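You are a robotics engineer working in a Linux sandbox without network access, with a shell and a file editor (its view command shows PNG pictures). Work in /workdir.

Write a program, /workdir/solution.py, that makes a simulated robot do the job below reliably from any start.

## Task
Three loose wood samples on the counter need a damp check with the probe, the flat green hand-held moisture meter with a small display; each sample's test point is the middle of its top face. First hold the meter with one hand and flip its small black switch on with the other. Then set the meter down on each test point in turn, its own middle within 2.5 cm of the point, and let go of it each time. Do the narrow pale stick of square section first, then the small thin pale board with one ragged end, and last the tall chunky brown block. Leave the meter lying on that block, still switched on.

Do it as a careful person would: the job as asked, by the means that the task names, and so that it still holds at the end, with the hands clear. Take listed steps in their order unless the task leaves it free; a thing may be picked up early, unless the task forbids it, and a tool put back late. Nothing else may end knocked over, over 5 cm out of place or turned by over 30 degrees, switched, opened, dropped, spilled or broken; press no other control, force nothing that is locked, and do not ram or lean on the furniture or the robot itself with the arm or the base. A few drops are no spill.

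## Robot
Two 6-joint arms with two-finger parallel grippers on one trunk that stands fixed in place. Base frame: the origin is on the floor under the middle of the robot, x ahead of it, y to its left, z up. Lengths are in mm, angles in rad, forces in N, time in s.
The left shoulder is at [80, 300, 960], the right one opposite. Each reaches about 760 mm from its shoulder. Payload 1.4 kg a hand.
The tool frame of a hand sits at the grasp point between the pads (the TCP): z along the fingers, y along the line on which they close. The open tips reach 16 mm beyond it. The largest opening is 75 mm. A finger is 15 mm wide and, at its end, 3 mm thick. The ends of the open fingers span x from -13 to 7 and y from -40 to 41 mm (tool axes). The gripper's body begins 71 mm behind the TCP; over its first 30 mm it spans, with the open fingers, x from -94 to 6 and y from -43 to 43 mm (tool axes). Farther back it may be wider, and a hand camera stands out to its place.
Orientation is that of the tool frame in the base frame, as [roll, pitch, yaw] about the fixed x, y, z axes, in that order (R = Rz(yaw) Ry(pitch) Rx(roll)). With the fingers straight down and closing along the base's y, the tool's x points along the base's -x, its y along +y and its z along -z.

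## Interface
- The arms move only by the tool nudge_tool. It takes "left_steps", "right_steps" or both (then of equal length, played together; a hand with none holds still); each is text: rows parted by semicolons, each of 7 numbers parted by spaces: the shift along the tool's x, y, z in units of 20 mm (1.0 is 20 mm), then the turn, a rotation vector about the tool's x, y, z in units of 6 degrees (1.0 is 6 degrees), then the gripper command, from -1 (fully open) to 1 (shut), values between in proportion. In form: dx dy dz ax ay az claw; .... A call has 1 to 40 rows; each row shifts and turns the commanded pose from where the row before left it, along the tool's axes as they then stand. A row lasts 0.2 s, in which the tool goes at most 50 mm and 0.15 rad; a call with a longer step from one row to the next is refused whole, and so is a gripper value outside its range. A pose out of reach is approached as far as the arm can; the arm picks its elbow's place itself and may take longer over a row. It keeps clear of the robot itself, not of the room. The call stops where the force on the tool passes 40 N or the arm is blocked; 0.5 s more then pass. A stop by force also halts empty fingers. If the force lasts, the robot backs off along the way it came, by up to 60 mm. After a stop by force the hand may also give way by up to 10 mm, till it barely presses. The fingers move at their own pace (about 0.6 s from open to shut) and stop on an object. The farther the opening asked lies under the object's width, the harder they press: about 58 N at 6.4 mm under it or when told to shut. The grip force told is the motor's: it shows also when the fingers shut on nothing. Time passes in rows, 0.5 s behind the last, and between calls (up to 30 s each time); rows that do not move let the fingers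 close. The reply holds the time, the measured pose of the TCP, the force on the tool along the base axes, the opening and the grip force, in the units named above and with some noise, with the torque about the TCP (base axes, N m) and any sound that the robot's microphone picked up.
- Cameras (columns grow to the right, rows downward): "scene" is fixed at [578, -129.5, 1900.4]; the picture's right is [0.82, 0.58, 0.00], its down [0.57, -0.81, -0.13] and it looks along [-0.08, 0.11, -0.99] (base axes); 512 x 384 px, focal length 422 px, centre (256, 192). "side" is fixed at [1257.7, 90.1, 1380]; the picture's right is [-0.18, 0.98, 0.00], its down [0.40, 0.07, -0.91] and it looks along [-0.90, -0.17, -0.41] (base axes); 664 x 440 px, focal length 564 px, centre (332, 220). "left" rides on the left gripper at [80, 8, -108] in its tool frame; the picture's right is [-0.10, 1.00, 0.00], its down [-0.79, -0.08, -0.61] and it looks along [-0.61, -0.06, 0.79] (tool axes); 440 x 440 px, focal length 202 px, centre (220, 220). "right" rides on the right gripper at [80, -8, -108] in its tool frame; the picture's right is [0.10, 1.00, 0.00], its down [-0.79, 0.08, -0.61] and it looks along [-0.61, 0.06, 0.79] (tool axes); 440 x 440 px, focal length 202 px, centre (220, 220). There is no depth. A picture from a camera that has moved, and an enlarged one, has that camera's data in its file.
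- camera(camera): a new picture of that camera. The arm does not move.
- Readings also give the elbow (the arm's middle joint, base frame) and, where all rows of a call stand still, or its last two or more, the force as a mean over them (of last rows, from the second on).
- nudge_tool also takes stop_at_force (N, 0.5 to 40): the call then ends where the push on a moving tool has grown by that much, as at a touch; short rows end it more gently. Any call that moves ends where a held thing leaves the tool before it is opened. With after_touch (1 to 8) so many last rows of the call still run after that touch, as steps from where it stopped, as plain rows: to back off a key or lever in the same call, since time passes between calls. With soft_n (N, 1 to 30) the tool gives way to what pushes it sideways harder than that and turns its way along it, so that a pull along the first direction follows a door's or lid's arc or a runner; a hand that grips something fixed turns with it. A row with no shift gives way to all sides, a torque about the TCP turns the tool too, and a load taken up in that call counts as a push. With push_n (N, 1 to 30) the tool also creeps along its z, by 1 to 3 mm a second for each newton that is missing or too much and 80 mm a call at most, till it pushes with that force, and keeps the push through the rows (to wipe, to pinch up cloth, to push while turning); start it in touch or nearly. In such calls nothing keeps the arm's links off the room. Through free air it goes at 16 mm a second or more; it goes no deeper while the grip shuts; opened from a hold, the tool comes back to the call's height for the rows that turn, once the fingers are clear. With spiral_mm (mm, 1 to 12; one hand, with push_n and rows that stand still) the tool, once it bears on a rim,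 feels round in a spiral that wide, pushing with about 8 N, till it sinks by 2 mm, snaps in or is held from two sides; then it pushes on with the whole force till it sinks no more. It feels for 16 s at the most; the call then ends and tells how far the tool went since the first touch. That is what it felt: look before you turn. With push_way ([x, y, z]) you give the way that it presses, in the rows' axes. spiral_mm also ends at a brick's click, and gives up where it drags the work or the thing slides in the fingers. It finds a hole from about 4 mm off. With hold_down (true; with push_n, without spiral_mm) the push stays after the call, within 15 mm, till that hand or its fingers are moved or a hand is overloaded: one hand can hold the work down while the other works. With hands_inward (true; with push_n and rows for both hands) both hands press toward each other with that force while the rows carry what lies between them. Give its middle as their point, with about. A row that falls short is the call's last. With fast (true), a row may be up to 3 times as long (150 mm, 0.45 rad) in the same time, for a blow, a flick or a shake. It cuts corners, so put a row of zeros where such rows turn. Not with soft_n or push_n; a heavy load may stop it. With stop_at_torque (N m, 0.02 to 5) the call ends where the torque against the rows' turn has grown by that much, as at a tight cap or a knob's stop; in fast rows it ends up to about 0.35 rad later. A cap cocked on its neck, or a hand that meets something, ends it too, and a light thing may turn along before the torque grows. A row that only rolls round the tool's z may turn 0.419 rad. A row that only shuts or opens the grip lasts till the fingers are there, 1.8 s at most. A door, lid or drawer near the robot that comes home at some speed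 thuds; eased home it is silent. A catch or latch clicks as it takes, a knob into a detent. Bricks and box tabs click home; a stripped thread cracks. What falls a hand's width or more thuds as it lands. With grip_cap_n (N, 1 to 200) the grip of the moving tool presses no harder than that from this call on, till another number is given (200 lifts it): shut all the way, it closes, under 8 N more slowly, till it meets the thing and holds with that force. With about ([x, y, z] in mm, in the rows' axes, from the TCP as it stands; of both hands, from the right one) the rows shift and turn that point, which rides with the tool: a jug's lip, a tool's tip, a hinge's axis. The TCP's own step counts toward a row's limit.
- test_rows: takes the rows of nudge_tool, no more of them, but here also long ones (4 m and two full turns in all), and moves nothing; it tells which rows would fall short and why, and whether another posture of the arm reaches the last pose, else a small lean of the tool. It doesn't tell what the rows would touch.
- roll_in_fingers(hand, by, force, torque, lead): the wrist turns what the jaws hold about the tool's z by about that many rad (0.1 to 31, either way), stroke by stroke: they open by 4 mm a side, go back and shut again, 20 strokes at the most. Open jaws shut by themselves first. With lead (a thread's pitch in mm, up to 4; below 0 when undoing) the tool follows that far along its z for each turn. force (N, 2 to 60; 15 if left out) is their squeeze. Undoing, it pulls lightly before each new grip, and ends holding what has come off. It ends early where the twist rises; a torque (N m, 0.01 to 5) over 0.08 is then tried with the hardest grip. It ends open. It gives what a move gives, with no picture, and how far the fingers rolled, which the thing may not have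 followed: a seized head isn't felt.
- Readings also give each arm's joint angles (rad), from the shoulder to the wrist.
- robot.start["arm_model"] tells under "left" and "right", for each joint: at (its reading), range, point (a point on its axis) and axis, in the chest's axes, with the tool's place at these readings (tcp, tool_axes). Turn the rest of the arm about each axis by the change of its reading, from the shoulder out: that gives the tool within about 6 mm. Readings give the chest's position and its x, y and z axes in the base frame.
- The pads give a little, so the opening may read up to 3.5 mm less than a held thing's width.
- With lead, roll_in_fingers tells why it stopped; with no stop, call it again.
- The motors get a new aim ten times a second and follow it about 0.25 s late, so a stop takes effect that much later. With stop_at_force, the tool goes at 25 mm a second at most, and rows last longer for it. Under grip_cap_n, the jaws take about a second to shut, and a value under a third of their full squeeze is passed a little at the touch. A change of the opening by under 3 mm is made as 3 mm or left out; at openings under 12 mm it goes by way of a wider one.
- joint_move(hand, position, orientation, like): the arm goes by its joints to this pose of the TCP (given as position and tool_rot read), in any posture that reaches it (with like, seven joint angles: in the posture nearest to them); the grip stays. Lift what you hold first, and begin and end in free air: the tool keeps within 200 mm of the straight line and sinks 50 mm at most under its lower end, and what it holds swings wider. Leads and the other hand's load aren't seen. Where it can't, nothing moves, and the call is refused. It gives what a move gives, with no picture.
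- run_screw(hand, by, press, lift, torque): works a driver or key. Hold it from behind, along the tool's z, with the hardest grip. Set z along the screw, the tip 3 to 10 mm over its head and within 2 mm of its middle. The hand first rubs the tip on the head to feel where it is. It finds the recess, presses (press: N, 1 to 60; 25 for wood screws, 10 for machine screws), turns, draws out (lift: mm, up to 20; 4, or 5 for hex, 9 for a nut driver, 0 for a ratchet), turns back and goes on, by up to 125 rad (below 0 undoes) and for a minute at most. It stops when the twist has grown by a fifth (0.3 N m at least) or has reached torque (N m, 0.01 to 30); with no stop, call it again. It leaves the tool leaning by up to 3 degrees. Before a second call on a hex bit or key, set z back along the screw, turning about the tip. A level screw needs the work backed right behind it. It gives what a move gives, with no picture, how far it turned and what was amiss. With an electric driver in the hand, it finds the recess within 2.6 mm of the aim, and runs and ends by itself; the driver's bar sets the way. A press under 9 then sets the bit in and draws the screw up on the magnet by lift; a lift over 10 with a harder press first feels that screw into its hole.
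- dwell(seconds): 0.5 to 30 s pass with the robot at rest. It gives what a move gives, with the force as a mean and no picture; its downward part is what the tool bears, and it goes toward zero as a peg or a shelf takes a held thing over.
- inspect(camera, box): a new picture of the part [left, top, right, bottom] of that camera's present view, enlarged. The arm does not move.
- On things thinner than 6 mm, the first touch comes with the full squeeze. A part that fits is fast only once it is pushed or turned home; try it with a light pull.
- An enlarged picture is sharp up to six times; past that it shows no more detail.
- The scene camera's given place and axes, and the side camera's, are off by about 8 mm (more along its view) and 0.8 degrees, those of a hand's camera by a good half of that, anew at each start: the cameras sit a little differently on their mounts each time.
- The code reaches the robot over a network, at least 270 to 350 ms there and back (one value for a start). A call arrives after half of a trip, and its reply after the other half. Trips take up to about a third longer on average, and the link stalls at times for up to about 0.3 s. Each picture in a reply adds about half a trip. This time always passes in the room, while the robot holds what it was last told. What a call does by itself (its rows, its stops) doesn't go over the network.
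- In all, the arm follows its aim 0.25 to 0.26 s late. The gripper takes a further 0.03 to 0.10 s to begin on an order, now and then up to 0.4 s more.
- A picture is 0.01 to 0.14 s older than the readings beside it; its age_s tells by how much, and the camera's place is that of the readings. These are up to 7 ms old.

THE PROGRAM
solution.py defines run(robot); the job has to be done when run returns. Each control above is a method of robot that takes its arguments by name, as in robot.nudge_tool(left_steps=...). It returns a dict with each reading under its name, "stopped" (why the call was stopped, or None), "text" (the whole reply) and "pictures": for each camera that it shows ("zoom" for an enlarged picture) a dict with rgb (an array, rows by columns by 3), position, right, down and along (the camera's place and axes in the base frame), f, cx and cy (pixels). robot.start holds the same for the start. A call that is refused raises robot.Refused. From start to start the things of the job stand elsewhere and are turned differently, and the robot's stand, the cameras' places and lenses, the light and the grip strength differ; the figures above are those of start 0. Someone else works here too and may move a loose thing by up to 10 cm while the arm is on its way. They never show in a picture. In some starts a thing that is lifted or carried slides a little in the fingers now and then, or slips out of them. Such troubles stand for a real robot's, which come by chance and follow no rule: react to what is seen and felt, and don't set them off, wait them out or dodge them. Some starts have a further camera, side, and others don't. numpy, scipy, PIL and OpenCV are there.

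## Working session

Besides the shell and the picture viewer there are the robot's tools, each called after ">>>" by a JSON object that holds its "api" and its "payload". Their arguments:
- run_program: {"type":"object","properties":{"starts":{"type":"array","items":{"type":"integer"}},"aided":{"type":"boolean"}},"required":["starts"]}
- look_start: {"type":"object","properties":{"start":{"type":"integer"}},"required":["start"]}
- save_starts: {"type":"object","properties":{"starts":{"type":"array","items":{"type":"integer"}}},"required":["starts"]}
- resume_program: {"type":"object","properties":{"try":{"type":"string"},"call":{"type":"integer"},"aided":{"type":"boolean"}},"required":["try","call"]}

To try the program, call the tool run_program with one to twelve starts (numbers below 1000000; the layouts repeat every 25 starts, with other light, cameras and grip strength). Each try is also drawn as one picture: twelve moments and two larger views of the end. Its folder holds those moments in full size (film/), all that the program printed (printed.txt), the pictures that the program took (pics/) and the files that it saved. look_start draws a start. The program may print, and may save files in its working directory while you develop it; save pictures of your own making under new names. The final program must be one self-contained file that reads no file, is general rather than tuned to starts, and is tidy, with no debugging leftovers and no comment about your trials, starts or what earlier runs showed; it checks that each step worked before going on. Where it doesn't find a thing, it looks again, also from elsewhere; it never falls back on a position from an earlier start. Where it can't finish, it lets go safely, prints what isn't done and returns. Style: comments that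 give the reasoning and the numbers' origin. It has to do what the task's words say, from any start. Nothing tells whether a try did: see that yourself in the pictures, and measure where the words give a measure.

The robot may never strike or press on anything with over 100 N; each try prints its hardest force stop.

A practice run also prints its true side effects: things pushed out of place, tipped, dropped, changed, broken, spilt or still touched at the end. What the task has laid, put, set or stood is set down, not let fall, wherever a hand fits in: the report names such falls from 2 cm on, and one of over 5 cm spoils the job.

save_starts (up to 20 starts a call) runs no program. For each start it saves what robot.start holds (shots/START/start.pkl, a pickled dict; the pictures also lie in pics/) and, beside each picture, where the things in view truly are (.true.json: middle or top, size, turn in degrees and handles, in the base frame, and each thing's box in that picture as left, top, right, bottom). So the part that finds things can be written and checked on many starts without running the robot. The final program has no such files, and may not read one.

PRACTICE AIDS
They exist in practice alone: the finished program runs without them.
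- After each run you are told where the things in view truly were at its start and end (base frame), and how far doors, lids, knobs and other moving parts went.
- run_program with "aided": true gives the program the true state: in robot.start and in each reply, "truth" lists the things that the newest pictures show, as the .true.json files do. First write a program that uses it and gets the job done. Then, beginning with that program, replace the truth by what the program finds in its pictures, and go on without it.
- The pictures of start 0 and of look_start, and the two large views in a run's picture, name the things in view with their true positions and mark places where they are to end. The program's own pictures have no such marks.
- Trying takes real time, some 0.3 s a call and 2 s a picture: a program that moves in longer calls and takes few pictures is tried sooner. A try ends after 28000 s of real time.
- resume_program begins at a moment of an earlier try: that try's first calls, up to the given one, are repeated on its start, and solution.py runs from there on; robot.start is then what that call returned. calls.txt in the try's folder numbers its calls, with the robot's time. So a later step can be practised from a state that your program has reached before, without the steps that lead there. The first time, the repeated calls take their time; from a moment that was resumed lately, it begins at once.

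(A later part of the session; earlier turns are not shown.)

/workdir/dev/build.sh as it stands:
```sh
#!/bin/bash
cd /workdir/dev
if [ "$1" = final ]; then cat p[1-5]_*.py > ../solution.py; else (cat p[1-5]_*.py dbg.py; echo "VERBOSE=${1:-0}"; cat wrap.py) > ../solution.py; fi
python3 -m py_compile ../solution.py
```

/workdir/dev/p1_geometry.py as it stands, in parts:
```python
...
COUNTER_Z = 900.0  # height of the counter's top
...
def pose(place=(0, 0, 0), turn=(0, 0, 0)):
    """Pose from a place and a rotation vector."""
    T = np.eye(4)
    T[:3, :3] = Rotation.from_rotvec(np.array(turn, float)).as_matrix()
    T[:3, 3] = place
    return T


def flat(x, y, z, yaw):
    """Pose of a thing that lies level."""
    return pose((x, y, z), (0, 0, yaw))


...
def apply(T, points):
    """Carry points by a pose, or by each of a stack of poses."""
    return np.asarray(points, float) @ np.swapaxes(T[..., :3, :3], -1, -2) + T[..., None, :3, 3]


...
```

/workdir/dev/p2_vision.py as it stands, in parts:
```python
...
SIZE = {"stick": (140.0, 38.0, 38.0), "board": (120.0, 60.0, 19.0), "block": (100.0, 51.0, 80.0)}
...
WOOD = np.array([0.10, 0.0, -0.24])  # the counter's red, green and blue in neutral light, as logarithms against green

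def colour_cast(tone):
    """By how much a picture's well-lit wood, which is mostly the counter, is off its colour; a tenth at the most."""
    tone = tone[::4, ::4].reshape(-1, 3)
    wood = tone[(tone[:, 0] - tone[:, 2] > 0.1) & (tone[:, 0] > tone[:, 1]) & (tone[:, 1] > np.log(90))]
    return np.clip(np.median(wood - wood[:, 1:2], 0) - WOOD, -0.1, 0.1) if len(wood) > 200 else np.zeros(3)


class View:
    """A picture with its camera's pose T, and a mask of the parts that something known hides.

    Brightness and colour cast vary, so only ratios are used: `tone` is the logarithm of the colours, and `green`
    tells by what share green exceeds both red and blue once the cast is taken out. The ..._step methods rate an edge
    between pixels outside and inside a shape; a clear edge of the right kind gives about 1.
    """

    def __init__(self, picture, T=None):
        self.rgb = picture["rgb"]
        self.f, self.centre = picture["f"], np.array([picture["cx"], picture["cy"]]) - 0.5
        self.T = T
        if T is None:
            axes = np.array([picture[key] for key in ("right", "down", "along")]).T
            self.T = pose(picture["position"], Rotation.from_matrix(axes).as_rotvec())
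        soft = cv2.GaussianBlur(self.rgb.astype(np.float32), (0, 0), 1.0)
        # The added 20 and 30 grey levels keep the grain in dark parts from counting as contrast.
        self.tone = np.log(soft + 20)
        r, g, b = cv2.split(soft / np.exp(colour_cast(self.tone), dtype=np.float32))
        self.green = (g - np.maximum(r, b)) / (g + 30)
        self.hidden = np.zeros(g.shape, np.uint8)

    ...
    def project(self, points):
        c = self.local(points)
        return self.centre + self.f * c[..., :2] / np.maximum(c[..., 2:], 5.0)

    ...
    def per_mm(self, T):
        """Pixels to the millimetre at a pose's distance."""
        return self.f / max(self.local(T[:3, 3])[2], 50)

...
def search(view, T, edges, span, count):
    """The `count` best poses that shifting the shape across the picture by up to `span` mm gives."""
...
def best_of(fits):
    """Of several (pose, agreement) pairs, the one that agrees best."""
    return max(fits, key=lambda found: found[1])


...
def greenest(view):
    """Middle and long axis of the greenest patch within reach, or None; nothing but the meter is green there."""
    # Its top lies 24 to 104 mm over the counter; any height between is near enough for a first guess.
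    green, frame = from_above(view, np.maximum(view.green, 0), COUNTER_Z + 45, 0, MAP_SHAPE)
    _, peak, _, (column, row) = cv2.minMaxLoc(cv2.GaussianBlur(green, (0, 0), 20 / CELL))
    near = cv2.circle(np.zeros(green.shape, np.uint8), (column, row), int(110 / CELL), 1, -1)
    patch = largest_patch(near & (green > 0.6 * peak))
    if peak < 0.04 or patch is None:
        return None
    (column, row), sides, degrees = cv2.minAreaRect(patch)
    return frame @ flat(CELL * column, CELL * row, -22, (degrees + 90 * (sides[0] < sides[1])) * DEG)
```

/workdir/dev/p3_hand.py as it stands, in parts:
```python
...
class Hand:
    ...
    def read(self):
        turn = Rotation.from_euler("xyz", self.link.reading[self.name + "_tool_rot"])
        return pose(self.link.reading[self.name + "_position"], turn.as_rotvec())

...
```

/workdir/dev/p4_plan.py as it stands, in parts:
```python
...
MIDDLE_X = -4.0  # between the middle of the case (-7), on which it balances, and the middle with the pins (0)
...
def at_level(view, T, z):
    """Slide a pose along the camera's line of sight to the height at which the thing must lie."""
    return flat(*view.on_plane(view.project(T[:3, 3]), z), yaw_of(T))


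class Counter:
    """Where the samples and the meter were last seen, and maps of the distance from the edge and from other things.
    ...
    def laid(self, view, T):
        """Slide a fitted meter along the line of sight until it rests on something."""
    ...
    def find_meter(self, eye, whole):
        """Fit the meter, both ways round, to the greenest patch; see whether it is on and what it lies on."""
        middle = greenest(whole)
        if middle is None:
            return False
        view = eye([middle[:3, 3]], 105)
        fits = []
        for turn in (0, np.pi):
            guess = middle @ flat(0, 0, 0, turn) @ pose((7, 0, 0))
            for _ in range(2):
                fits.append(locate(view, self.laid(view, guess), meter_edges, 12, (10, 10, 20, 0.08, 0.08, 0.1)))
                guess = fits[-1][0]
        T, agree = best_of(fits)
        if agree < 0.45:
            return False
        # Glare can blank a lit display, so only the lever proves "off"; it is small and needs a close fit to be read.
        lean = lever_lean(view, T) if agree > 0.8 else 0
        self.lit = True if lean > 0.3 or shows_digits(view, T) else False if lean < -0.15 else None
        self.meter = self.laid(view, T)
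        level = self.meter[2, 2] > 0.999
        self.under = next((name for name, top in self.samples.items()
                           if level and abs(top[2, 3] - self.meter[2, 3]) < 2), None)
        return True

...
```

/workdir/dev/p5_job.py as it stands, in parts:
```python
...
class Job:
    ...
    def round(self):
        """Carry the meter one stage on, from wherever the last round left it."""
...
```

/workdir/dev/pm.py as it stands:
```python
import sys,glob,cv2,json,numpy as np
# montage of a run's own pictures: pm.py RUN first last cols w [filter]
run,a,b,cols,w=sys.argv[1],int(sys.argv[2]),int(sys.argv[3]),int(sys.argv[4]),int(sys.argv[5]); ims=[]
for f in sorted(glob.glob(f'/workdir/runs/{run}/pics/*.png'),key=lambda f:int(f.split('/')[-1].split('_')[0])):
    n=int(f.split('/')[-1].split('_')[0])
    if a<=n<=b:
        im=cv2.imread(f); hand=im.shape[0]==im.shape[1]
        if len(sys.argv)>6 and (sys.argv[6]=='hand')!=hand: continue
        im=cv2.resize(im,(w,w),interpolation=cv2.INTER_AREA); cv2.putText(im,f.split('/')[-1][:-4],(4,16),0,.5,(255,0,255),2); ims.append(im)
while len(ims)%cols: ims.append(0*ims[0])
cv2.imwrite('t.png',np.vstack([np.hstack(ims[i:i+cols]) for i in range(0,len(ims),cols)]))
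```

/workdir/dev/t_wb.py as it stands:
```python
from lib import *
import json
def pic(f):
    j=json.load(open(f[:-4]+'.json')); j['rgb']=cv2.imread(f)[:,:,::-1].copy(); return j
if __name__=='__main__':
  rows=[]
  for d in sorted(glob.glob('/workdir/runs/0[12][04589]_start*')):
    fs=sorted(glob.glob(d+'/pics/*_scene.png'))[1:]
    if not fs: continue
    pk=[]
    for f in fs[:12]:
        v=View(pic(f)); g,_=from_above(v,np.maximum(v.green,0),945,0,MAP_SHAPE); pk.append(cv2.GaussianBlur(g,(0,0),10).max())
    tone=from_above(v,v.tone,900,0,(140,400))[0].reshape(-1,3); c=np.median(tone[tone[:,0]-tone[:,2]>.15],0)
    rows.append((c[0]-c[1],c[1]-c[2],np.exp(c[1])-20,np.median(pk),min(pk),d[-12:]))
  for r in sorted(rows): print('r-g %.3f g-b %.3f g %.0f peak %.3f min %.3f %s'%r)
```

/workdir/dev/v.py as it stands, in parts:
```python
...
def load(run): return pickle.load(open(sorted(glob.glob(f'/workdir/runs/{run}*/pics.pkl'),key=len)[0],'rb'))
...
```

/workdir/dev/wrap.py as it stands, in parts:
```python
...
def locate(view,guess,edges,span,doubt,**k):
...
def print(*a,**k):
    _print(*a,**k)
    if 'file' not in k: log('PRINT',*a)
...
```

```bash
cd /workdir/dev; cat > t_verify.py <<'E'
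# replay of the surveys of a run from its own scene pictures: where the meter lay, against the samples as the same camera saw them bare
from t_wb import *
import sys,re
from multiprocessing import Pool
def num(f): return int(f.split('/')[-1].split('_')[0])
def one(d):
    fs=sorted(glob.glob(d+'/pics/*.png'),key=num)
    out=[];tiles=[]
    C=Counter(); bare=None
    for i,f in enumerate(fs):
        if not f.endswith('scene.png') or num(f)==0: continue
        zs=[]
        for g in fs[i+1:]:
            if not g.endswith('zoom.png') or num(g)!=num(f)+1+len(zs): break
            p=pic(g)
            if p['position'][2]<1500: break
            zs.append(View(p))
        if len(zs)<3: continue
        whole=View(pic(f))
        def eye(points=None,margin=0):
            if points is None: return whole
            v=min(zs,key=lambda v:norm(v.project(np.mean(points,0))-np.array(v.rgb.shape[1::-1])/2)/v.per_mm(pose(np.mean(points,0))))
            off=norm(v.project(np.mean(points,0))-np.array(v.rgb.shape[1::-1])/2)/v.per_mm(pose(np.mean(points,0)))
            v=v if off<60 else whole
            v.hidden[:]=0
            return v
        before=dict(C.samples)
        C.meter=None
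        miss=C.search(eye,['meter',*SIZE])
        if 'meter' in miss: out.append('%d:?'%num(f)); continue
        if C.under:
            ref=before.get(C.under,C.samples[C.under])
            out.append('%d:%s %.0fmm %s'%(num(f),C.under,norm((C.meter@pose((MIDDLE_X,0,0))-ref)[:2,3]),{True:'on',False:'OFF',None:'?'}[C.lit]))
            v=eye([C.meter[:3,3]]); im=v.rgb[:,:,::-1].copy()
            a=np.linspace(0,7,40); ring=apply(ref,np.c_[25*np.cos(a),25*np.sin(a),24+0*a])
            cv2.polylines(im,[v.project(ring).round().astype(np.int32)],False,(255,0,255),2)
            cv2.circle(im,tuple(int(x) for x in v.project(apply(C.meter,[(MIDDLE_X,0,24)])[0])),4,(0,0,255),-1)
            c=v.project(apply(ref,[(0,0,24)])[0]); r=85*v.per_mm(ref)
            im=cv2.resize(cv2.getRectSubPix(im,(int(2*r),int(2*r)),tuple(map(float,c))),(150,150),interpolation=cv2.INTER_AREA)
            cv2.putText(im,d[-3:]+' '+C.under,(2,12),0,.45,(0,0,0),1); tiles.append((C.under,im))
        else: out.append('%d:counter %s'%(num(f),{True:'on',False:'off',None:'?'}[C.lit]))
    return d[-3:]+'  '+' | '.join(out),tiles
if __name__=='__main__':
    res=Pool(2).map(one,sorted(glob.glob('/workdir/runs/%s_start*'%sys.argv[1])))
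    cols=[]
    for t,tiles in res:
        print(t); D=dict(tiles); cols.append(np.vstack([D.get(n,np.zeros((150,150,3),np.uint8)) for n in SIZE]))
    cv2.imwrite('t.png',np.hstack(cols))
E
# the estimator's threshold is changed first, so that the replay can read 206
sed -i 's/wood = tone\[(tone\[:, 0\] - tone\[:, 2\] > 0.1) \&/wood = tone[(tone[:, 0] - tone[:, 2] > 0.22) \&/' p2_vision.py; grep -n "wood = tone" p2_vision.py; cat lib.py; time python3 t_verify.py 025
```

```text
48:    wood = tone[(tone[:, 0] - tone[:, 2] > 0.22) & (tone[:, 0] > tone[:, 1]) & (tone[:, 1] > np.log(90))]
import glob as _g, os as _o
_d=_o.path.dirname(_o.path.abspath(__file__))
for _f in sorted(_g.glob(_d+'/p[0-9]_*.py'))+[_d+'/dbg.py']: exec(compile(open(_f).read(),_f,'exec'))
200  11:counter off | 72:counter off | 90:counter off | 150:counter off | 249:counter on | 315:stick 6mm on | 380:board 3mm on | 434:block 3mm on
201  11:counter off | 112:counter on | 174:stick 4mm on | 235:board 4mm on | 290:block 1mm on
202  11:counter off | 68:counter off | 165:stick 2mm on | 227:board 6mm on | 284:block 3mm on
203  11:counter off | 71:counter off | 178:stick 3mm on | 236:board 6mm on | 292:block 3mm on
204  11:counter off | 74:counter off | 178:stick 2mm on | 237:board 5mm on | 292:block 5mm on
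205  11:counter off | 110:counter on | 121:counter on | 188:stick 3mm on | 247:board 1mm on | 301:block 1mm on
206  11:counter ? | 121:stick 3mm on | 182:board 12mm on | 248:block 1mm on | 271:block 1mm on | 293:block 1mm on | 315:block 1mm on | 386:block 4mm on
207  11:counter off | 116:stick 2mm on | 172:board 2mm on | 236:block 4mm on
208  11:counter off | 114:stick 3mm on | 171:board 3mm on | 230:block 8mm on
209  11:counter off | 125:stick 1mm on | 176:counter on | 236:board 6mm on | 290:block 1mm on
real	0m43.337s
user	1m14.817s
sys	0m0.731s
```

View /workdir/dev/t.png

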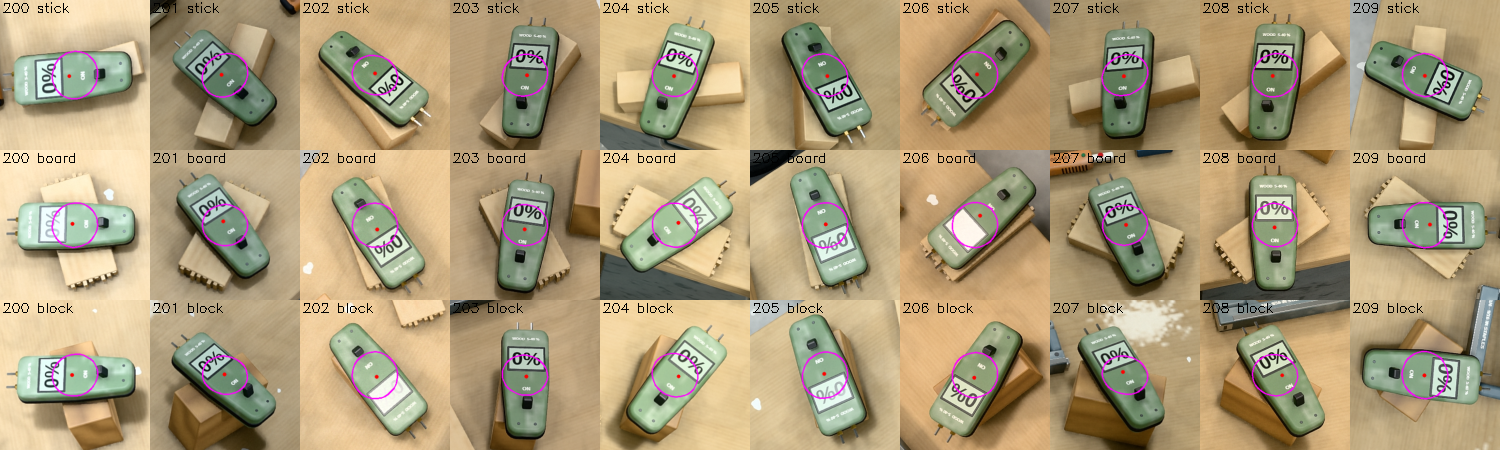

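```bash
cd /workdir/dev; ls ../runs/025_start200/pics | grep png | awk -F_ '$1>=72 && $1<=95' | tr '\n' ' '; echo; ls ../runs/025_start205/pics | grep png | awk -F_ '$1>=110 && $1<=126' | tr '\n' ' '; python3 pm.py 025_start200 73 91 6 250; cp t.png t1.png; python3 pm.py 025_start205 111 122 6 250; python3 -c "
import cv2,numpy as np
cv2.imwrite('t.png',np.vstack([cv2.imread('t1.png'),cv2.imread('t.png')]))"
```

```text
072_scene.png 073_zoom.png 074_zoom.png 075_zoom.png 076_zoom.png 077_scene.png 080_zoom.png 081_zoom.png 082_zoom.png 083_zoom.png 085_zoom.png 090_scene.png 091_zoom.png 092_zoom.png 093_zoom.png 094_zoom.png 095_scene.png 
110_scene.png 111_zoom.png 112_zoom.png 113_zoom.png 114_zoom.png 115_scene.png 117_zoom.png 121_scene.png 122_zoom.png 123_zoom.png 124_zoom.png 125_zoom.png 126_scene.png 
```

View /workdir/dev/t.png

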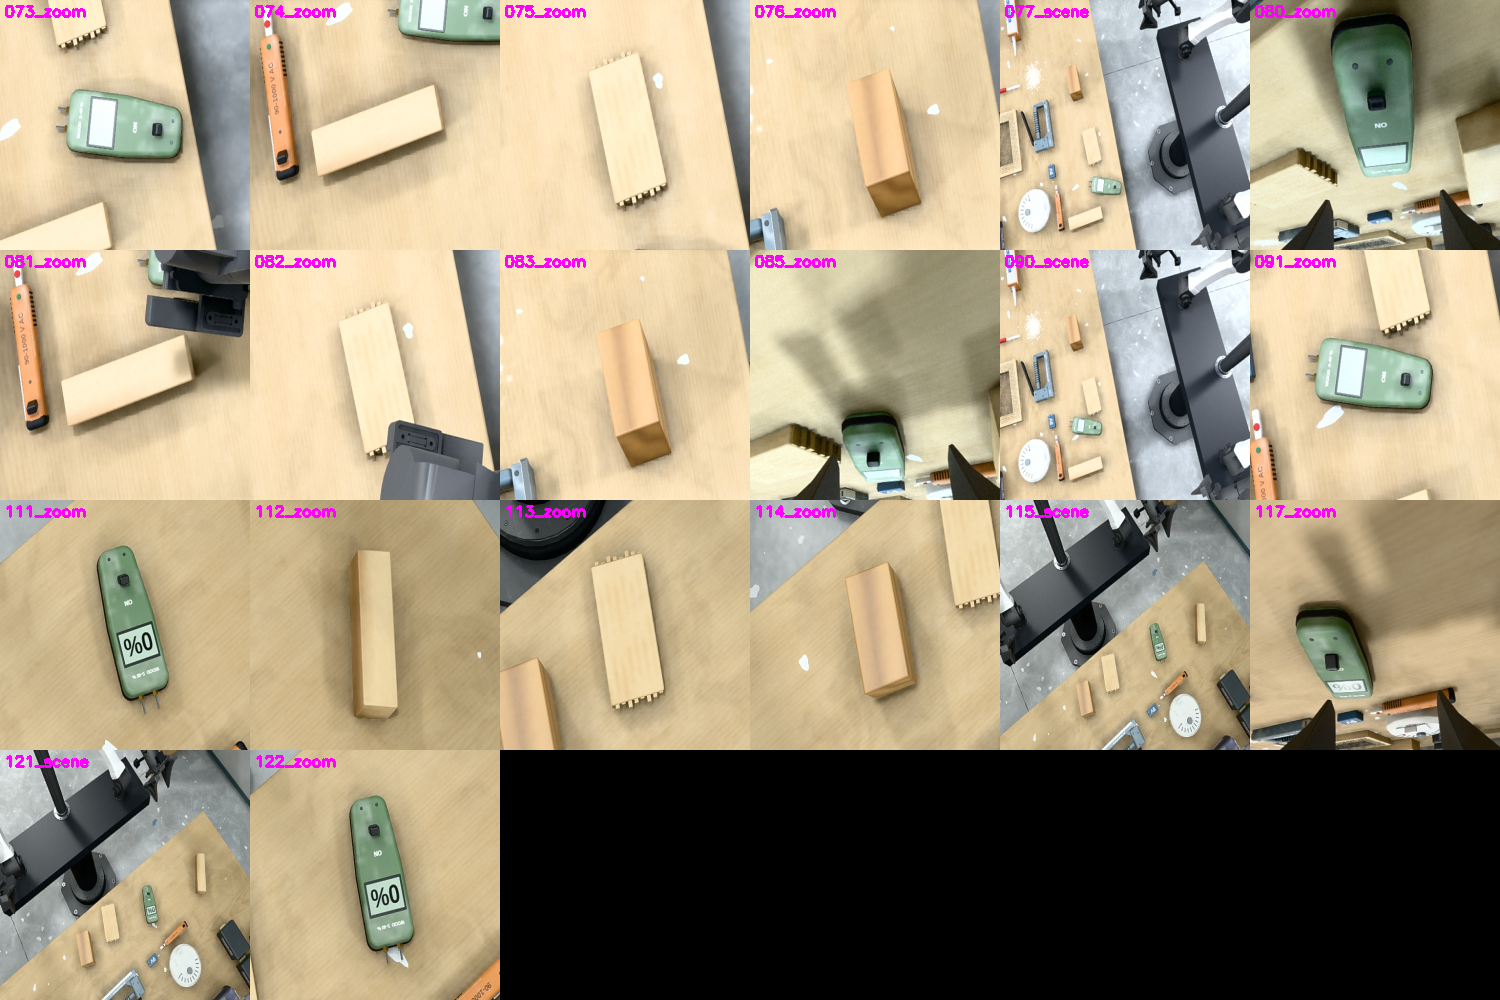

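```bash
cd /workdir/dev; cat > t_g4.py <<'E'
from t_wb import *
from multiprocessing import Pool
THR=(0.1,0.18,0.22,0.25)
def one(d):
    out={}
    for f in sorted(glob.glob(d+'/pics/*.png'))[::2]:
        if 'side' in f or '/000_' in f: continue
        j=json.load(open(f[:-4]+'.json'))
        if j['position'][2]<1500: continue
        t=np.log(cv2.GaussianBlur(cv2.imread(f)[:,:,::-1].astype(np.float32),(0,0),1.0)+20)[::4,::4].reshape(-1,3)
        r=[]
        for th in THR:
            w=t[(t[:,0]-t[:,2]>th)&(t[:,0]>t[:,1])&(t[:,1]>np.log(90))]
            r.append(np.clip(np.median(w-w[:,1:2],0)-WOOD,-.1,.1) if len(w)>200 else np.zeros(3))
        out.setdefault('s',[]).append(r)
    hand=[]
    for f in sorted(glob.glob(d+'/pics/*.png'))[::3]:
        if 'side' in f or '/000_' in f: continue
        j=json.load(open(f[:-4]+'.json'))
        if j['position'][2]>1500: continue
        t=np.log(cv2.GaussianBlur(cv2.imread(f)[:,:,::-1].astype(np.float32),(0,0),1.0)+20)[::4,::4].reshape(-1,3)
        r=[]
        for th in THR:
            w=t[(t[:,0]-t[:,2]>th)&(t[:,0]>t[:,1])&(t[:,1]>np.log(90))]
            r.append(np.clip(np.median(w-w[:,1:2],0)-WOOD,-.1,.1) if len(w)>200 else np.zeros(3))
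        hand.append(r)
    s=np.array(out['s']); h=np.array(hand)
    return d[-12:],np.abs(s-np.median(s,0)).max((0,2)),np.abs(h-h[:,:1]).max(2)
if __name__=='__main__':
    res=Pool(2).map(one,sorted(glob.glob('/workdir/runs/02[0345]_start*')))
    S=np.array([r[1] for r in res]); print('scene: worst deviation within a run per threshold',S.max(0).round(3),'median',np.median(S,0).round(3))
    H=np.vstack([r[2] for r in res]); print('hand: change against old, p50/p90/p99/max'); print(np.percentile(H,[50,90,99,100],axis=0).round(3),len(H))
E
time python3 t_g4.py
```

```text
scene: worst deviation within a run per threshold [0.16 0.05 0.05 0.05] median [0.02 0.02 0.02 0.02]
hand: change against old, p50/p90/p99/max
[[0.   0.   0.   0.  ]
 [0.   0.01 0.03 0.04]
 [0.   0.07 0.1  0.13]
 [0.   0.17 0.17 0.17]] 857
real	0m21.517s
user	0m25.382s
sys	0m4.691s
```

```bash
cd /workdir/dev; sed -i 's/tone\[:, 2\] > 0.22) \&/tone[:, 2] > 0.18) \&/' p2_vision.py; cat > t_g5.py <<'E'
from t_wb import *
def cast(t,th):
    t=t[::4,::4].reshape(-1,3); w=t[(t[:,0]-t[:,2]>th)&(t[:,0]>t[:,1])&(t[:,1]>np.log(90))]
    return np.clip(np.median(w-w[:,1:2],0)-WOOD,-.1,.1) if len(w)>200 else np.zeros(3)
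L=[]
for d in sorted(glob.glob('/workdir/runs/02[0345]_start*')):
    best=[]
    for f in sorted(glob.glob(d+'/pics/*.png'))[::2]:
        if 'side' in f or '/000_' in f: continue
        if json.load(open(f[:-4]+'.json'))['position'][2]>1500: continue
        soft=cv2.GaussianBlur(cv2.imread(f)[:,:,::-1].astype(np.float32),(0,0),1.0); t=np.log(soft+20)
        a,b=cast(t,.1),cast(t,.18); best.append((np.abs(a-b).max(),f,a,b))
    L.append(max(best,key=lambda x:x[0]))
L.sort(key=lambda x:-x[0]); cols=[]
for dlt,f,a,b in L[:8]:
    print(f[-32:],a.round(2),b.round(2))
    im=cv2.imread(f); soft=cv2.GaussianBlur(im[:,:,::-1].astype(np.float32),(0,0),1.0); col=[im]
    for c in (a,b):
        r,g,bb=cv2.split(soft/np.exp(c,dtype=np.float32)); gr=(g-np.maximum(r,bb))/(g+30)
        col.append(cv2.cvtColor(np.clip((gr+.03)/.13*255,0,255).astype(np.uint8),cv2.COLOR_GRAY2BGR))
    cols.append(np.vstack([cv2.resize(x,(180,180),interpolation=cv2.INTER_AREA) for x in col]))
cv2.imwrite('t.png',np.hstack(cols))
E
python3 t_g5.py
```

```text
s/025_start200/pics/422_zoom.png [0.06 0.   0.08] [ 0.1  0.  -0.1]
s/024_start161/pics/265_zoom.png [0.01 0.   0.07] [ 0.1  0.  -0.1]
s/023_start104/pics/209_zoom.png [-0.05  0.    0.1 ] [ 0.02  0.   -0.05]
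s/020_start104/pics/209_zoom.png [-0.05  0.    0.09] [ 0.01  0.   -0.04]
s/023_start125/pics/452_zoom.png [0.03 0.   0.01] [ 0.07  0.   -0.1 ]
s/023_start101/pics/300_zoom.png [0.05 0.   0.02] [ 0.1   0.   -0.08]
s/023_start126/pics/299_zoom.png [ 0.04  0.   -0.01] [ 0.1  0.  -0.1]
s/024_start166/pics/247_zoom.png [0.02 0.   0.04] [ 0.05  0.   -0.05]
```

View /workdir/dev/t.png

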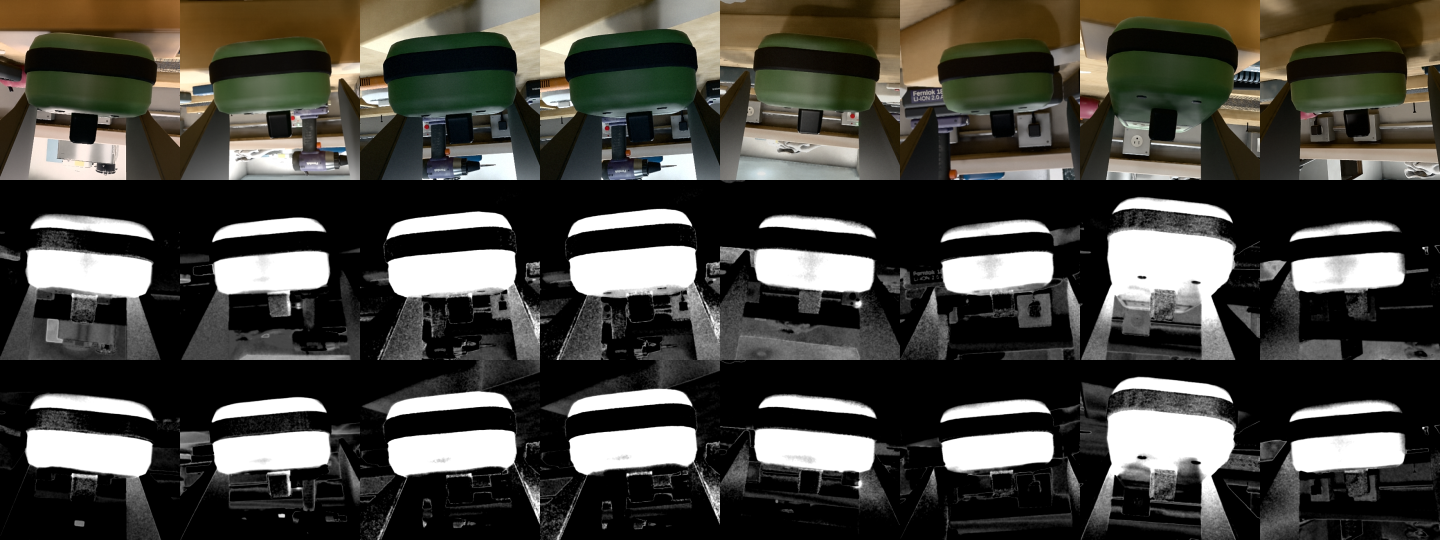

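```bash
cd /workdir/dev; grep -n -A6 "^def at_level" p*.py; python3 - <<'E'
import re
s=open('p2_vision.py').read()
old=s[s.index('def colour_cast'):s.index('class View')]
new='''def colour_cast(tone):
    """By how much a picture's well-lit wood, which is mostly the counter, is off its colour; a tenth at the most."""
    tone = tone[::4, ::4].reshape(-1, 3)
    # Red exceeds blue by 0.34 on wood and by nothing on the grey floor; a cast shifts both by up to 0.16.
    wood = tone[(tone[:, 0] - tone[:, 2] > 0.18) & (tone[:, 0] > tone[:, 1]) & (tone[:, 1] > np.log(90))]
    return np.clip(np.median(wood - wood[:, 1:2], 0) - WOOD, -0.1, 0.1) if len(wood) > 200 else np.zeros(3)


'''
s=s.replace(old,new)
s=s.replace("    if peak < 0.04 or patch is None:\n","    if peak < 0.02 or patch is None:  # the meter gives about 0.1; a false patch is left for the fit to reject\n")
open('p2_vision.py','w').write(s)
E
cat > t_h.py <<'E'
from t_wb import *
d='/workdir/runs/025_start206/pics/'
def load(n): return View(pic(glob.glob(d+'%03d_*.png'%n)[0]))
def eye_for(w,zs):
    whole=load(w); zs=[load(z) for z in zs]
    def eye(points=None,margin=0):
        if points is None: return whole
        v=min(zs,key=lambda v:norm(v.project(np.mean(points,0))-np.array(v.rgb.shape[1::-1])/2)); v.hidden[:]=0
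        return v
    return eye
C=Counter(); print(C.search(eye_for(11,[12,13,14]),list(SIZE)),C.samples['block'][:3,3].round())
for w in (253,256,261,276,279,284,323,327,331,391,394,398,401):
    C.meter=None; C.under=None
    e=eye_for(w,[w+1]); ok=C.find_meter(e,e())
    print(w,ok,C.meter[:3,3].round() if ok else '',round(C.meter[2,2],2) if ok else '',C.under,C.lit)
E
python3 t_h.py
```

```text
p4_plan.py:17:def at_level(view, T, z):
p4_plan.py-18-    """Slide a pose along the camera's line of sight to the height at which the thing must lie."""
p4_plan.py-19-    return flat(*view.on_plane(view.project(T[:3, 3]), z), yaw_of(T))
p4_plan.py-20-
p4_plan.py-21-
p4_plan.py-22-class Counter:
p4_plan.py-23-    """Where the samples and the meter were last seen, and maps of the distance from the edge and from other things.
[] [530. -72. 980.]
253 False   None None
256 False   None None
261 False   None None
276 True [ 683. -212.  900.] 1.0 None True
279 False   None True
284 False   None True
323 False   None True
327 False   None True
331 False   None True
391 False   None True
394 False   None True
398 False   None True
401 False   None True
```

```bash
cd /workdir/dev; cp p4_plan.py old/p4_025.py; python3 - <<'E'
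s=open('p4_plan.py').read()
old=s[s.index("        fits = []\n        for turn in (0, np.pi):"):s.index("        T, agree = best_of(fits)\n        if agree < 0.45")]
new='''        # Seen at a slant, a meter on the block is in line with a place on the counter far behind it, so both heights
        # are tried where they differ by more than the search's span.
        top = middle @ pose((0, 0, 22))
        low, high = (at_level(view, top, COUNTER_Z + z) @ pose((0, 0, -22)) for z in (22, 22 + SIZE["block"][2]))
        starts = [self.laid(view, middle)] if norm((low - high)[:2, 3]) < 40 else [self.laid(view, low), high]
        fits = []
        for guess in [T @ flat(0, 0, 0, turn) @ pose((7, 0, 0)) for T in starts for turn in (0, np.pi)]:
            for _ in range(2):
                fits.append(locate(view, guess, meter_edges, 12, (10, 10, 20, 0.08, 0.08, 0.1)))
                guess = self.laid(view, fits[-1][0])
        print([round(float(a),2) for _,a in fits], best_of(fits)[0][:3,3].round())
'''
s=s.replace(old,new)
open('p4_plan.py','w').write(s)
E
python3 t_h.py
```

```text
[] [530. -72. 980.]
[0.22, 0.24, 0.19, 0.22, 0.16, 0.13, 0.18, 0.23] [ 701. -217.  900.]
253 False   None None
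[0.37, 0.39, 0.29, 0.33, 0.72, 0.74, 0.39, 0.4] [539. -67. 982.]
256 True [544. -69. 980.] 1.0 block True
[0.38, 0.43, 0.43, 0.45, 0.66, 0.13, 0.43, 0.43] [513. -97. 979.]
261 True [533. -65. 976.] 0.62 None True
[0.46, 0.45, 0.44, 0.45, 0.47, 0.85, 0.58, 0.72] [540. -71. 979.]
276 True [540. -70. 980.] 1.0 block True
[0.37, 0.37, 0.29, 0.3, 0.73, 0.74, 0.38, 0.39] [539. -66. 983.]
279 True [544. -69. 980.] 1.0 block True
[0.39, 0.41, 0.44, 0.43, 0.63, 0.13, 0.44, 0.41] [510. -98. 979.]
284 True [528. -67. 975.] 0.65 None True
[0.37, 0.4, 0.24, 0.31, 0.67, 0.72, 0.38, 0.39] [538. -66. 983.]
323 True [544. -69. 980.] 1.0 block True
[0.38, 0.42, 0.44, 0.45, 0.66, 0.14, 0.44, 0.43] [512. -98. 979.]
327 True [534. -64. 975.] 0.61 None True
[0.27, 0.28, 0.19, 0.26, 0.3, 0.33, 0.46, 0.74] [553. -69. 982.]
331 True [556. -68. 980.] 1.0 block True
[0.44, 0.45, 0.42, 0.43, 0.52, 0.8, 0.54, 0.54] [540. -64. 981.]
391 True [542. -66. 980.] 1.0 block True
[0.35, 0.37, 0.24, 0.32, 0.6, 0.63, 0.35, 0.36] [541. -62. 982.]
394 True [546. -64. 980.] 1.0 block True
[0.4, 0.39, 0.31, 0.34, 0.53, 0.1, 0.36, 0.37] [515. -94. 979.]
398 True [532. -56. 981.] 0.32 None True
[0.27, 0.26, 0.24, 0.31, 0.6, 0.64, 0.32, 0.32] [558. -65. 980.]
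401 True [557. -64. 980.] 1.0 block True
```

```bash
cd /workdir/dev; cp old/p4_025.py p4_plan.py; python3 - <<'E'
s=open('p4_plan.py').read()
old=s[s.index("        fits = []\n        for turn in (0, np.pi):"):s.index("        T, agree = best_of(fits)\n        if agree < 0.45")]
new='''        # Seen at a slant, a meter on the block is in line with a place on the counter far behind it: try both.
        high = at_level(view, middle @ pose((0, 0, 22)), COUNTER_Z + SIZE["block"][2] + 22) @ pose((0, 0, -22))
        fits = []
        for guess in [T @ flat(0, 0, 0, turn) @ pose((7, 0, 0)) for T in (middle, high) for turn in (0, np.pi)]:
            for _ in range(2):
                fits.append(locate(view, self.laid(view, guess), meter_edges, 12, (10, 10, 20, 0.08, 0.08, 0.1)))
                guess = fits[-1][0]
'''
s=s.replace(old,new)
open('p4_plan.py','w').write(s)
E
python3 t_h.py; time python3 t_verify.py 025
```

```text
[] [530. -72. 980.]
253 False   None None
256 True [544. -69. 980.] 1.0 block True
261 True [510. -95. 980.] 1.0 block True
276 True [540. -70. 980.] 1.0 block True
279 True [544. -69. 980.] 1.0 block True
284 True [511. -95. 980.] 1.0 block True
323 True [544. -69. 980.] 1.0 block True
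327 True [510. -96. 980.] 1.0 block True
331 True [556. -68. 980.] 1.0 block True
391 True [535. -64. 980.] 1.0 block None
394 True [546. -64. 980.] 1.0 block True
398 True [511. -92. 980.] 1.0 block True
401 True [557. -64. 980.] 1.0 block True
200  11:counter off | 72:counter off | 90:counter off | 150:counter off | 249:counter on | 315:stick 6mm on | 380:board 3mm on | 434:block 3mm on
201  11:counter off | 112:counter on | 174:stick 4mm on | 235:board 4mm on | 290:block 1mm on
202  11:counter off | 68:counter off | 165:stick 2mm on | 227:board 6mm on | 284:block 3mm on
203  11:counter off | 71:counter off | 178:stick 3mm on | 236:board 6mm on | 292:block 3mm on
204  11:counter off | 74:counter off | 178:stick 2mm on | 237:board 5mm on | 292:block 5mm on
205  11:counter off | 110:counter on | 121:counter on | 188:stick 3mm on | 247:board 1mm on | 301:block 1mm on
206  11:counter ? | 121:stick 3mm on | 182:board 12mm on | 248:block 1mm on | 271:block 1mm on | 293:block 1mm on | 315:block 1mm on | 386:block 4mm on
207  11:counter off | 116:stick 2mm on | 172:board 2mm on | 236:block 4mm on
208  11:counter off | 114:stick 3mm on | 171:board 3mm on | 230:block 8mm on
209  11:counter off | 125:stick 1mm on | 176:counter on | 236:board 6mm on | 290:block 1mm on
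real	0m51.780s
user	1m31.512s
sys	0m0.566s
```

```bash
cd /workdir/dev; cat >> t_h.py <<'E'
print(C.samples['board'][:3,3].round())
for w in (17,189):
    C.meter=None; C.under=None
    e=eye_for(w,[w+1]); ok=C.find_meter(e,e())
    print(w,ok,C.meter[:3,3].round() if ok else '',round(C.meter[2,2],2) if ok else '',C.under,C.lit)
E
python3 t_h.py | tail -3; ./build.sh final; diff old/final_025.py ../solution.py; awk 'length>120' ../solution.py | wc -l; python3 -m pyflakes ../solution.py 2>&1 | head -3; head -20 mock.py | cut -c1-160
```

```text
[434.  32. 919.]
17 True [482. 159. 900.] 1.0 None None
189 True [431.  31. 919.] 1.0 board True
169c169,170
<     wood = tone[(tone[:, 0] - tone[:, 2] > 0.1) & (tone[:, 0] > tone[:, 1]) & (tone[:, 1] > np.log(90))]
---
>     # Red exceeds blue by 0.34 on wood and by nothing on the grey floor; a cast shifts both by up to 0.16.
>     wood = tone[(tone[:, 0] - tone[:, 2] > 0.18) & (tone[:, 0] > tone[:, 1]) & (tone[:, 1] > np.log(90))]
533c534
<     if peak < 0.04 or patch is None:
---
>     if peak < 0.02 or patch is None:  # the meter gives about 0.1; a false patch is left for the fit to reject
887a889,890
>         # Seen at a slant, a meter on the block is in line with a place on the counter far behind it: try both.
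>         high = at_level(view, middle @ pose((0, 0, 22)), COUNTER_Z + SIZE["block"][2] + 22) @ pose((0, 0, -22))
889,890c892
<         for turn in (0, np.pi):
<             guess = middle @ flat(0, 0, 0, turn) @ pose((7, 0, 0))
---
>         for guess in [T @ flat(0, 0, 0, turn) @ pose((7, 0, 0)) for T in (middle, high) for turn in (0, np.pi)]:
0
python3.13: No module named pyflakes
# offline smoke test: ideal arm, oracle perception with injected faults
import sys, traceback, json, lib
from lib import *
class Refused(Exception): pass
class W:
    Refused=Refused
    def __init__(s,n,seed,p):
        s.rng=np.random.default_rng(seed); s.p=p
        s.start=pickle.load(open(f'/workdir/shots/{n}/start.pkl','rb'))
        tr=json.load(open(glob.glob(f'/workdir/shots/{n}/pics/*scene.true.json')[0])); tr=tr if isinstance(tr,list) else tr['things']
        s.c=Counter(); s.c.samples={k:true_pose(tr,k) for k in SIZE}; s.M=true_pose(tr,'meter'); s.on=False; s.held=None; s.events=[]; s.calls=0; s.presses=0
        s.T={}; s.cmd={}; s.w={h:75 for h in HANDS}
        for h in HANDS:
            T=pose(s.start[h+'_position']); T[:3,:3]=Rotation.from_euler('xyz',s.start[h+'_tool_rot']).as_matrix(); s.T[h]=T; s.cmd[h]=T
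    def ch(s,k): return s.rng.random()<k*s.p
    def reply(s,**k):
        r=dict(stopped=None,pictures={}); r.update(k)
        for h in HANDS:
            r[h+'_position']=s.T[h][:3,3]; r[h+'_tool_rot']=Rotation.from_matrix(s.T[h][:3,:3]).as_euler('xyz'); r[h+'_gripper_width']=s.w[h]
        return r
```

```bash
cd /workdir/dev; cp ../solution.py old/final_026.py
timeout 500 python3 mock.py 10 13 0 2>&1 | tail -6 | cut -c1-200
```

```text
10 79 8s on stick board block [Done: the meter is]
11 97 9s counter on stick board block [Done: the meter is]
12 79 9s on stick board block [Done: the meter is]
```

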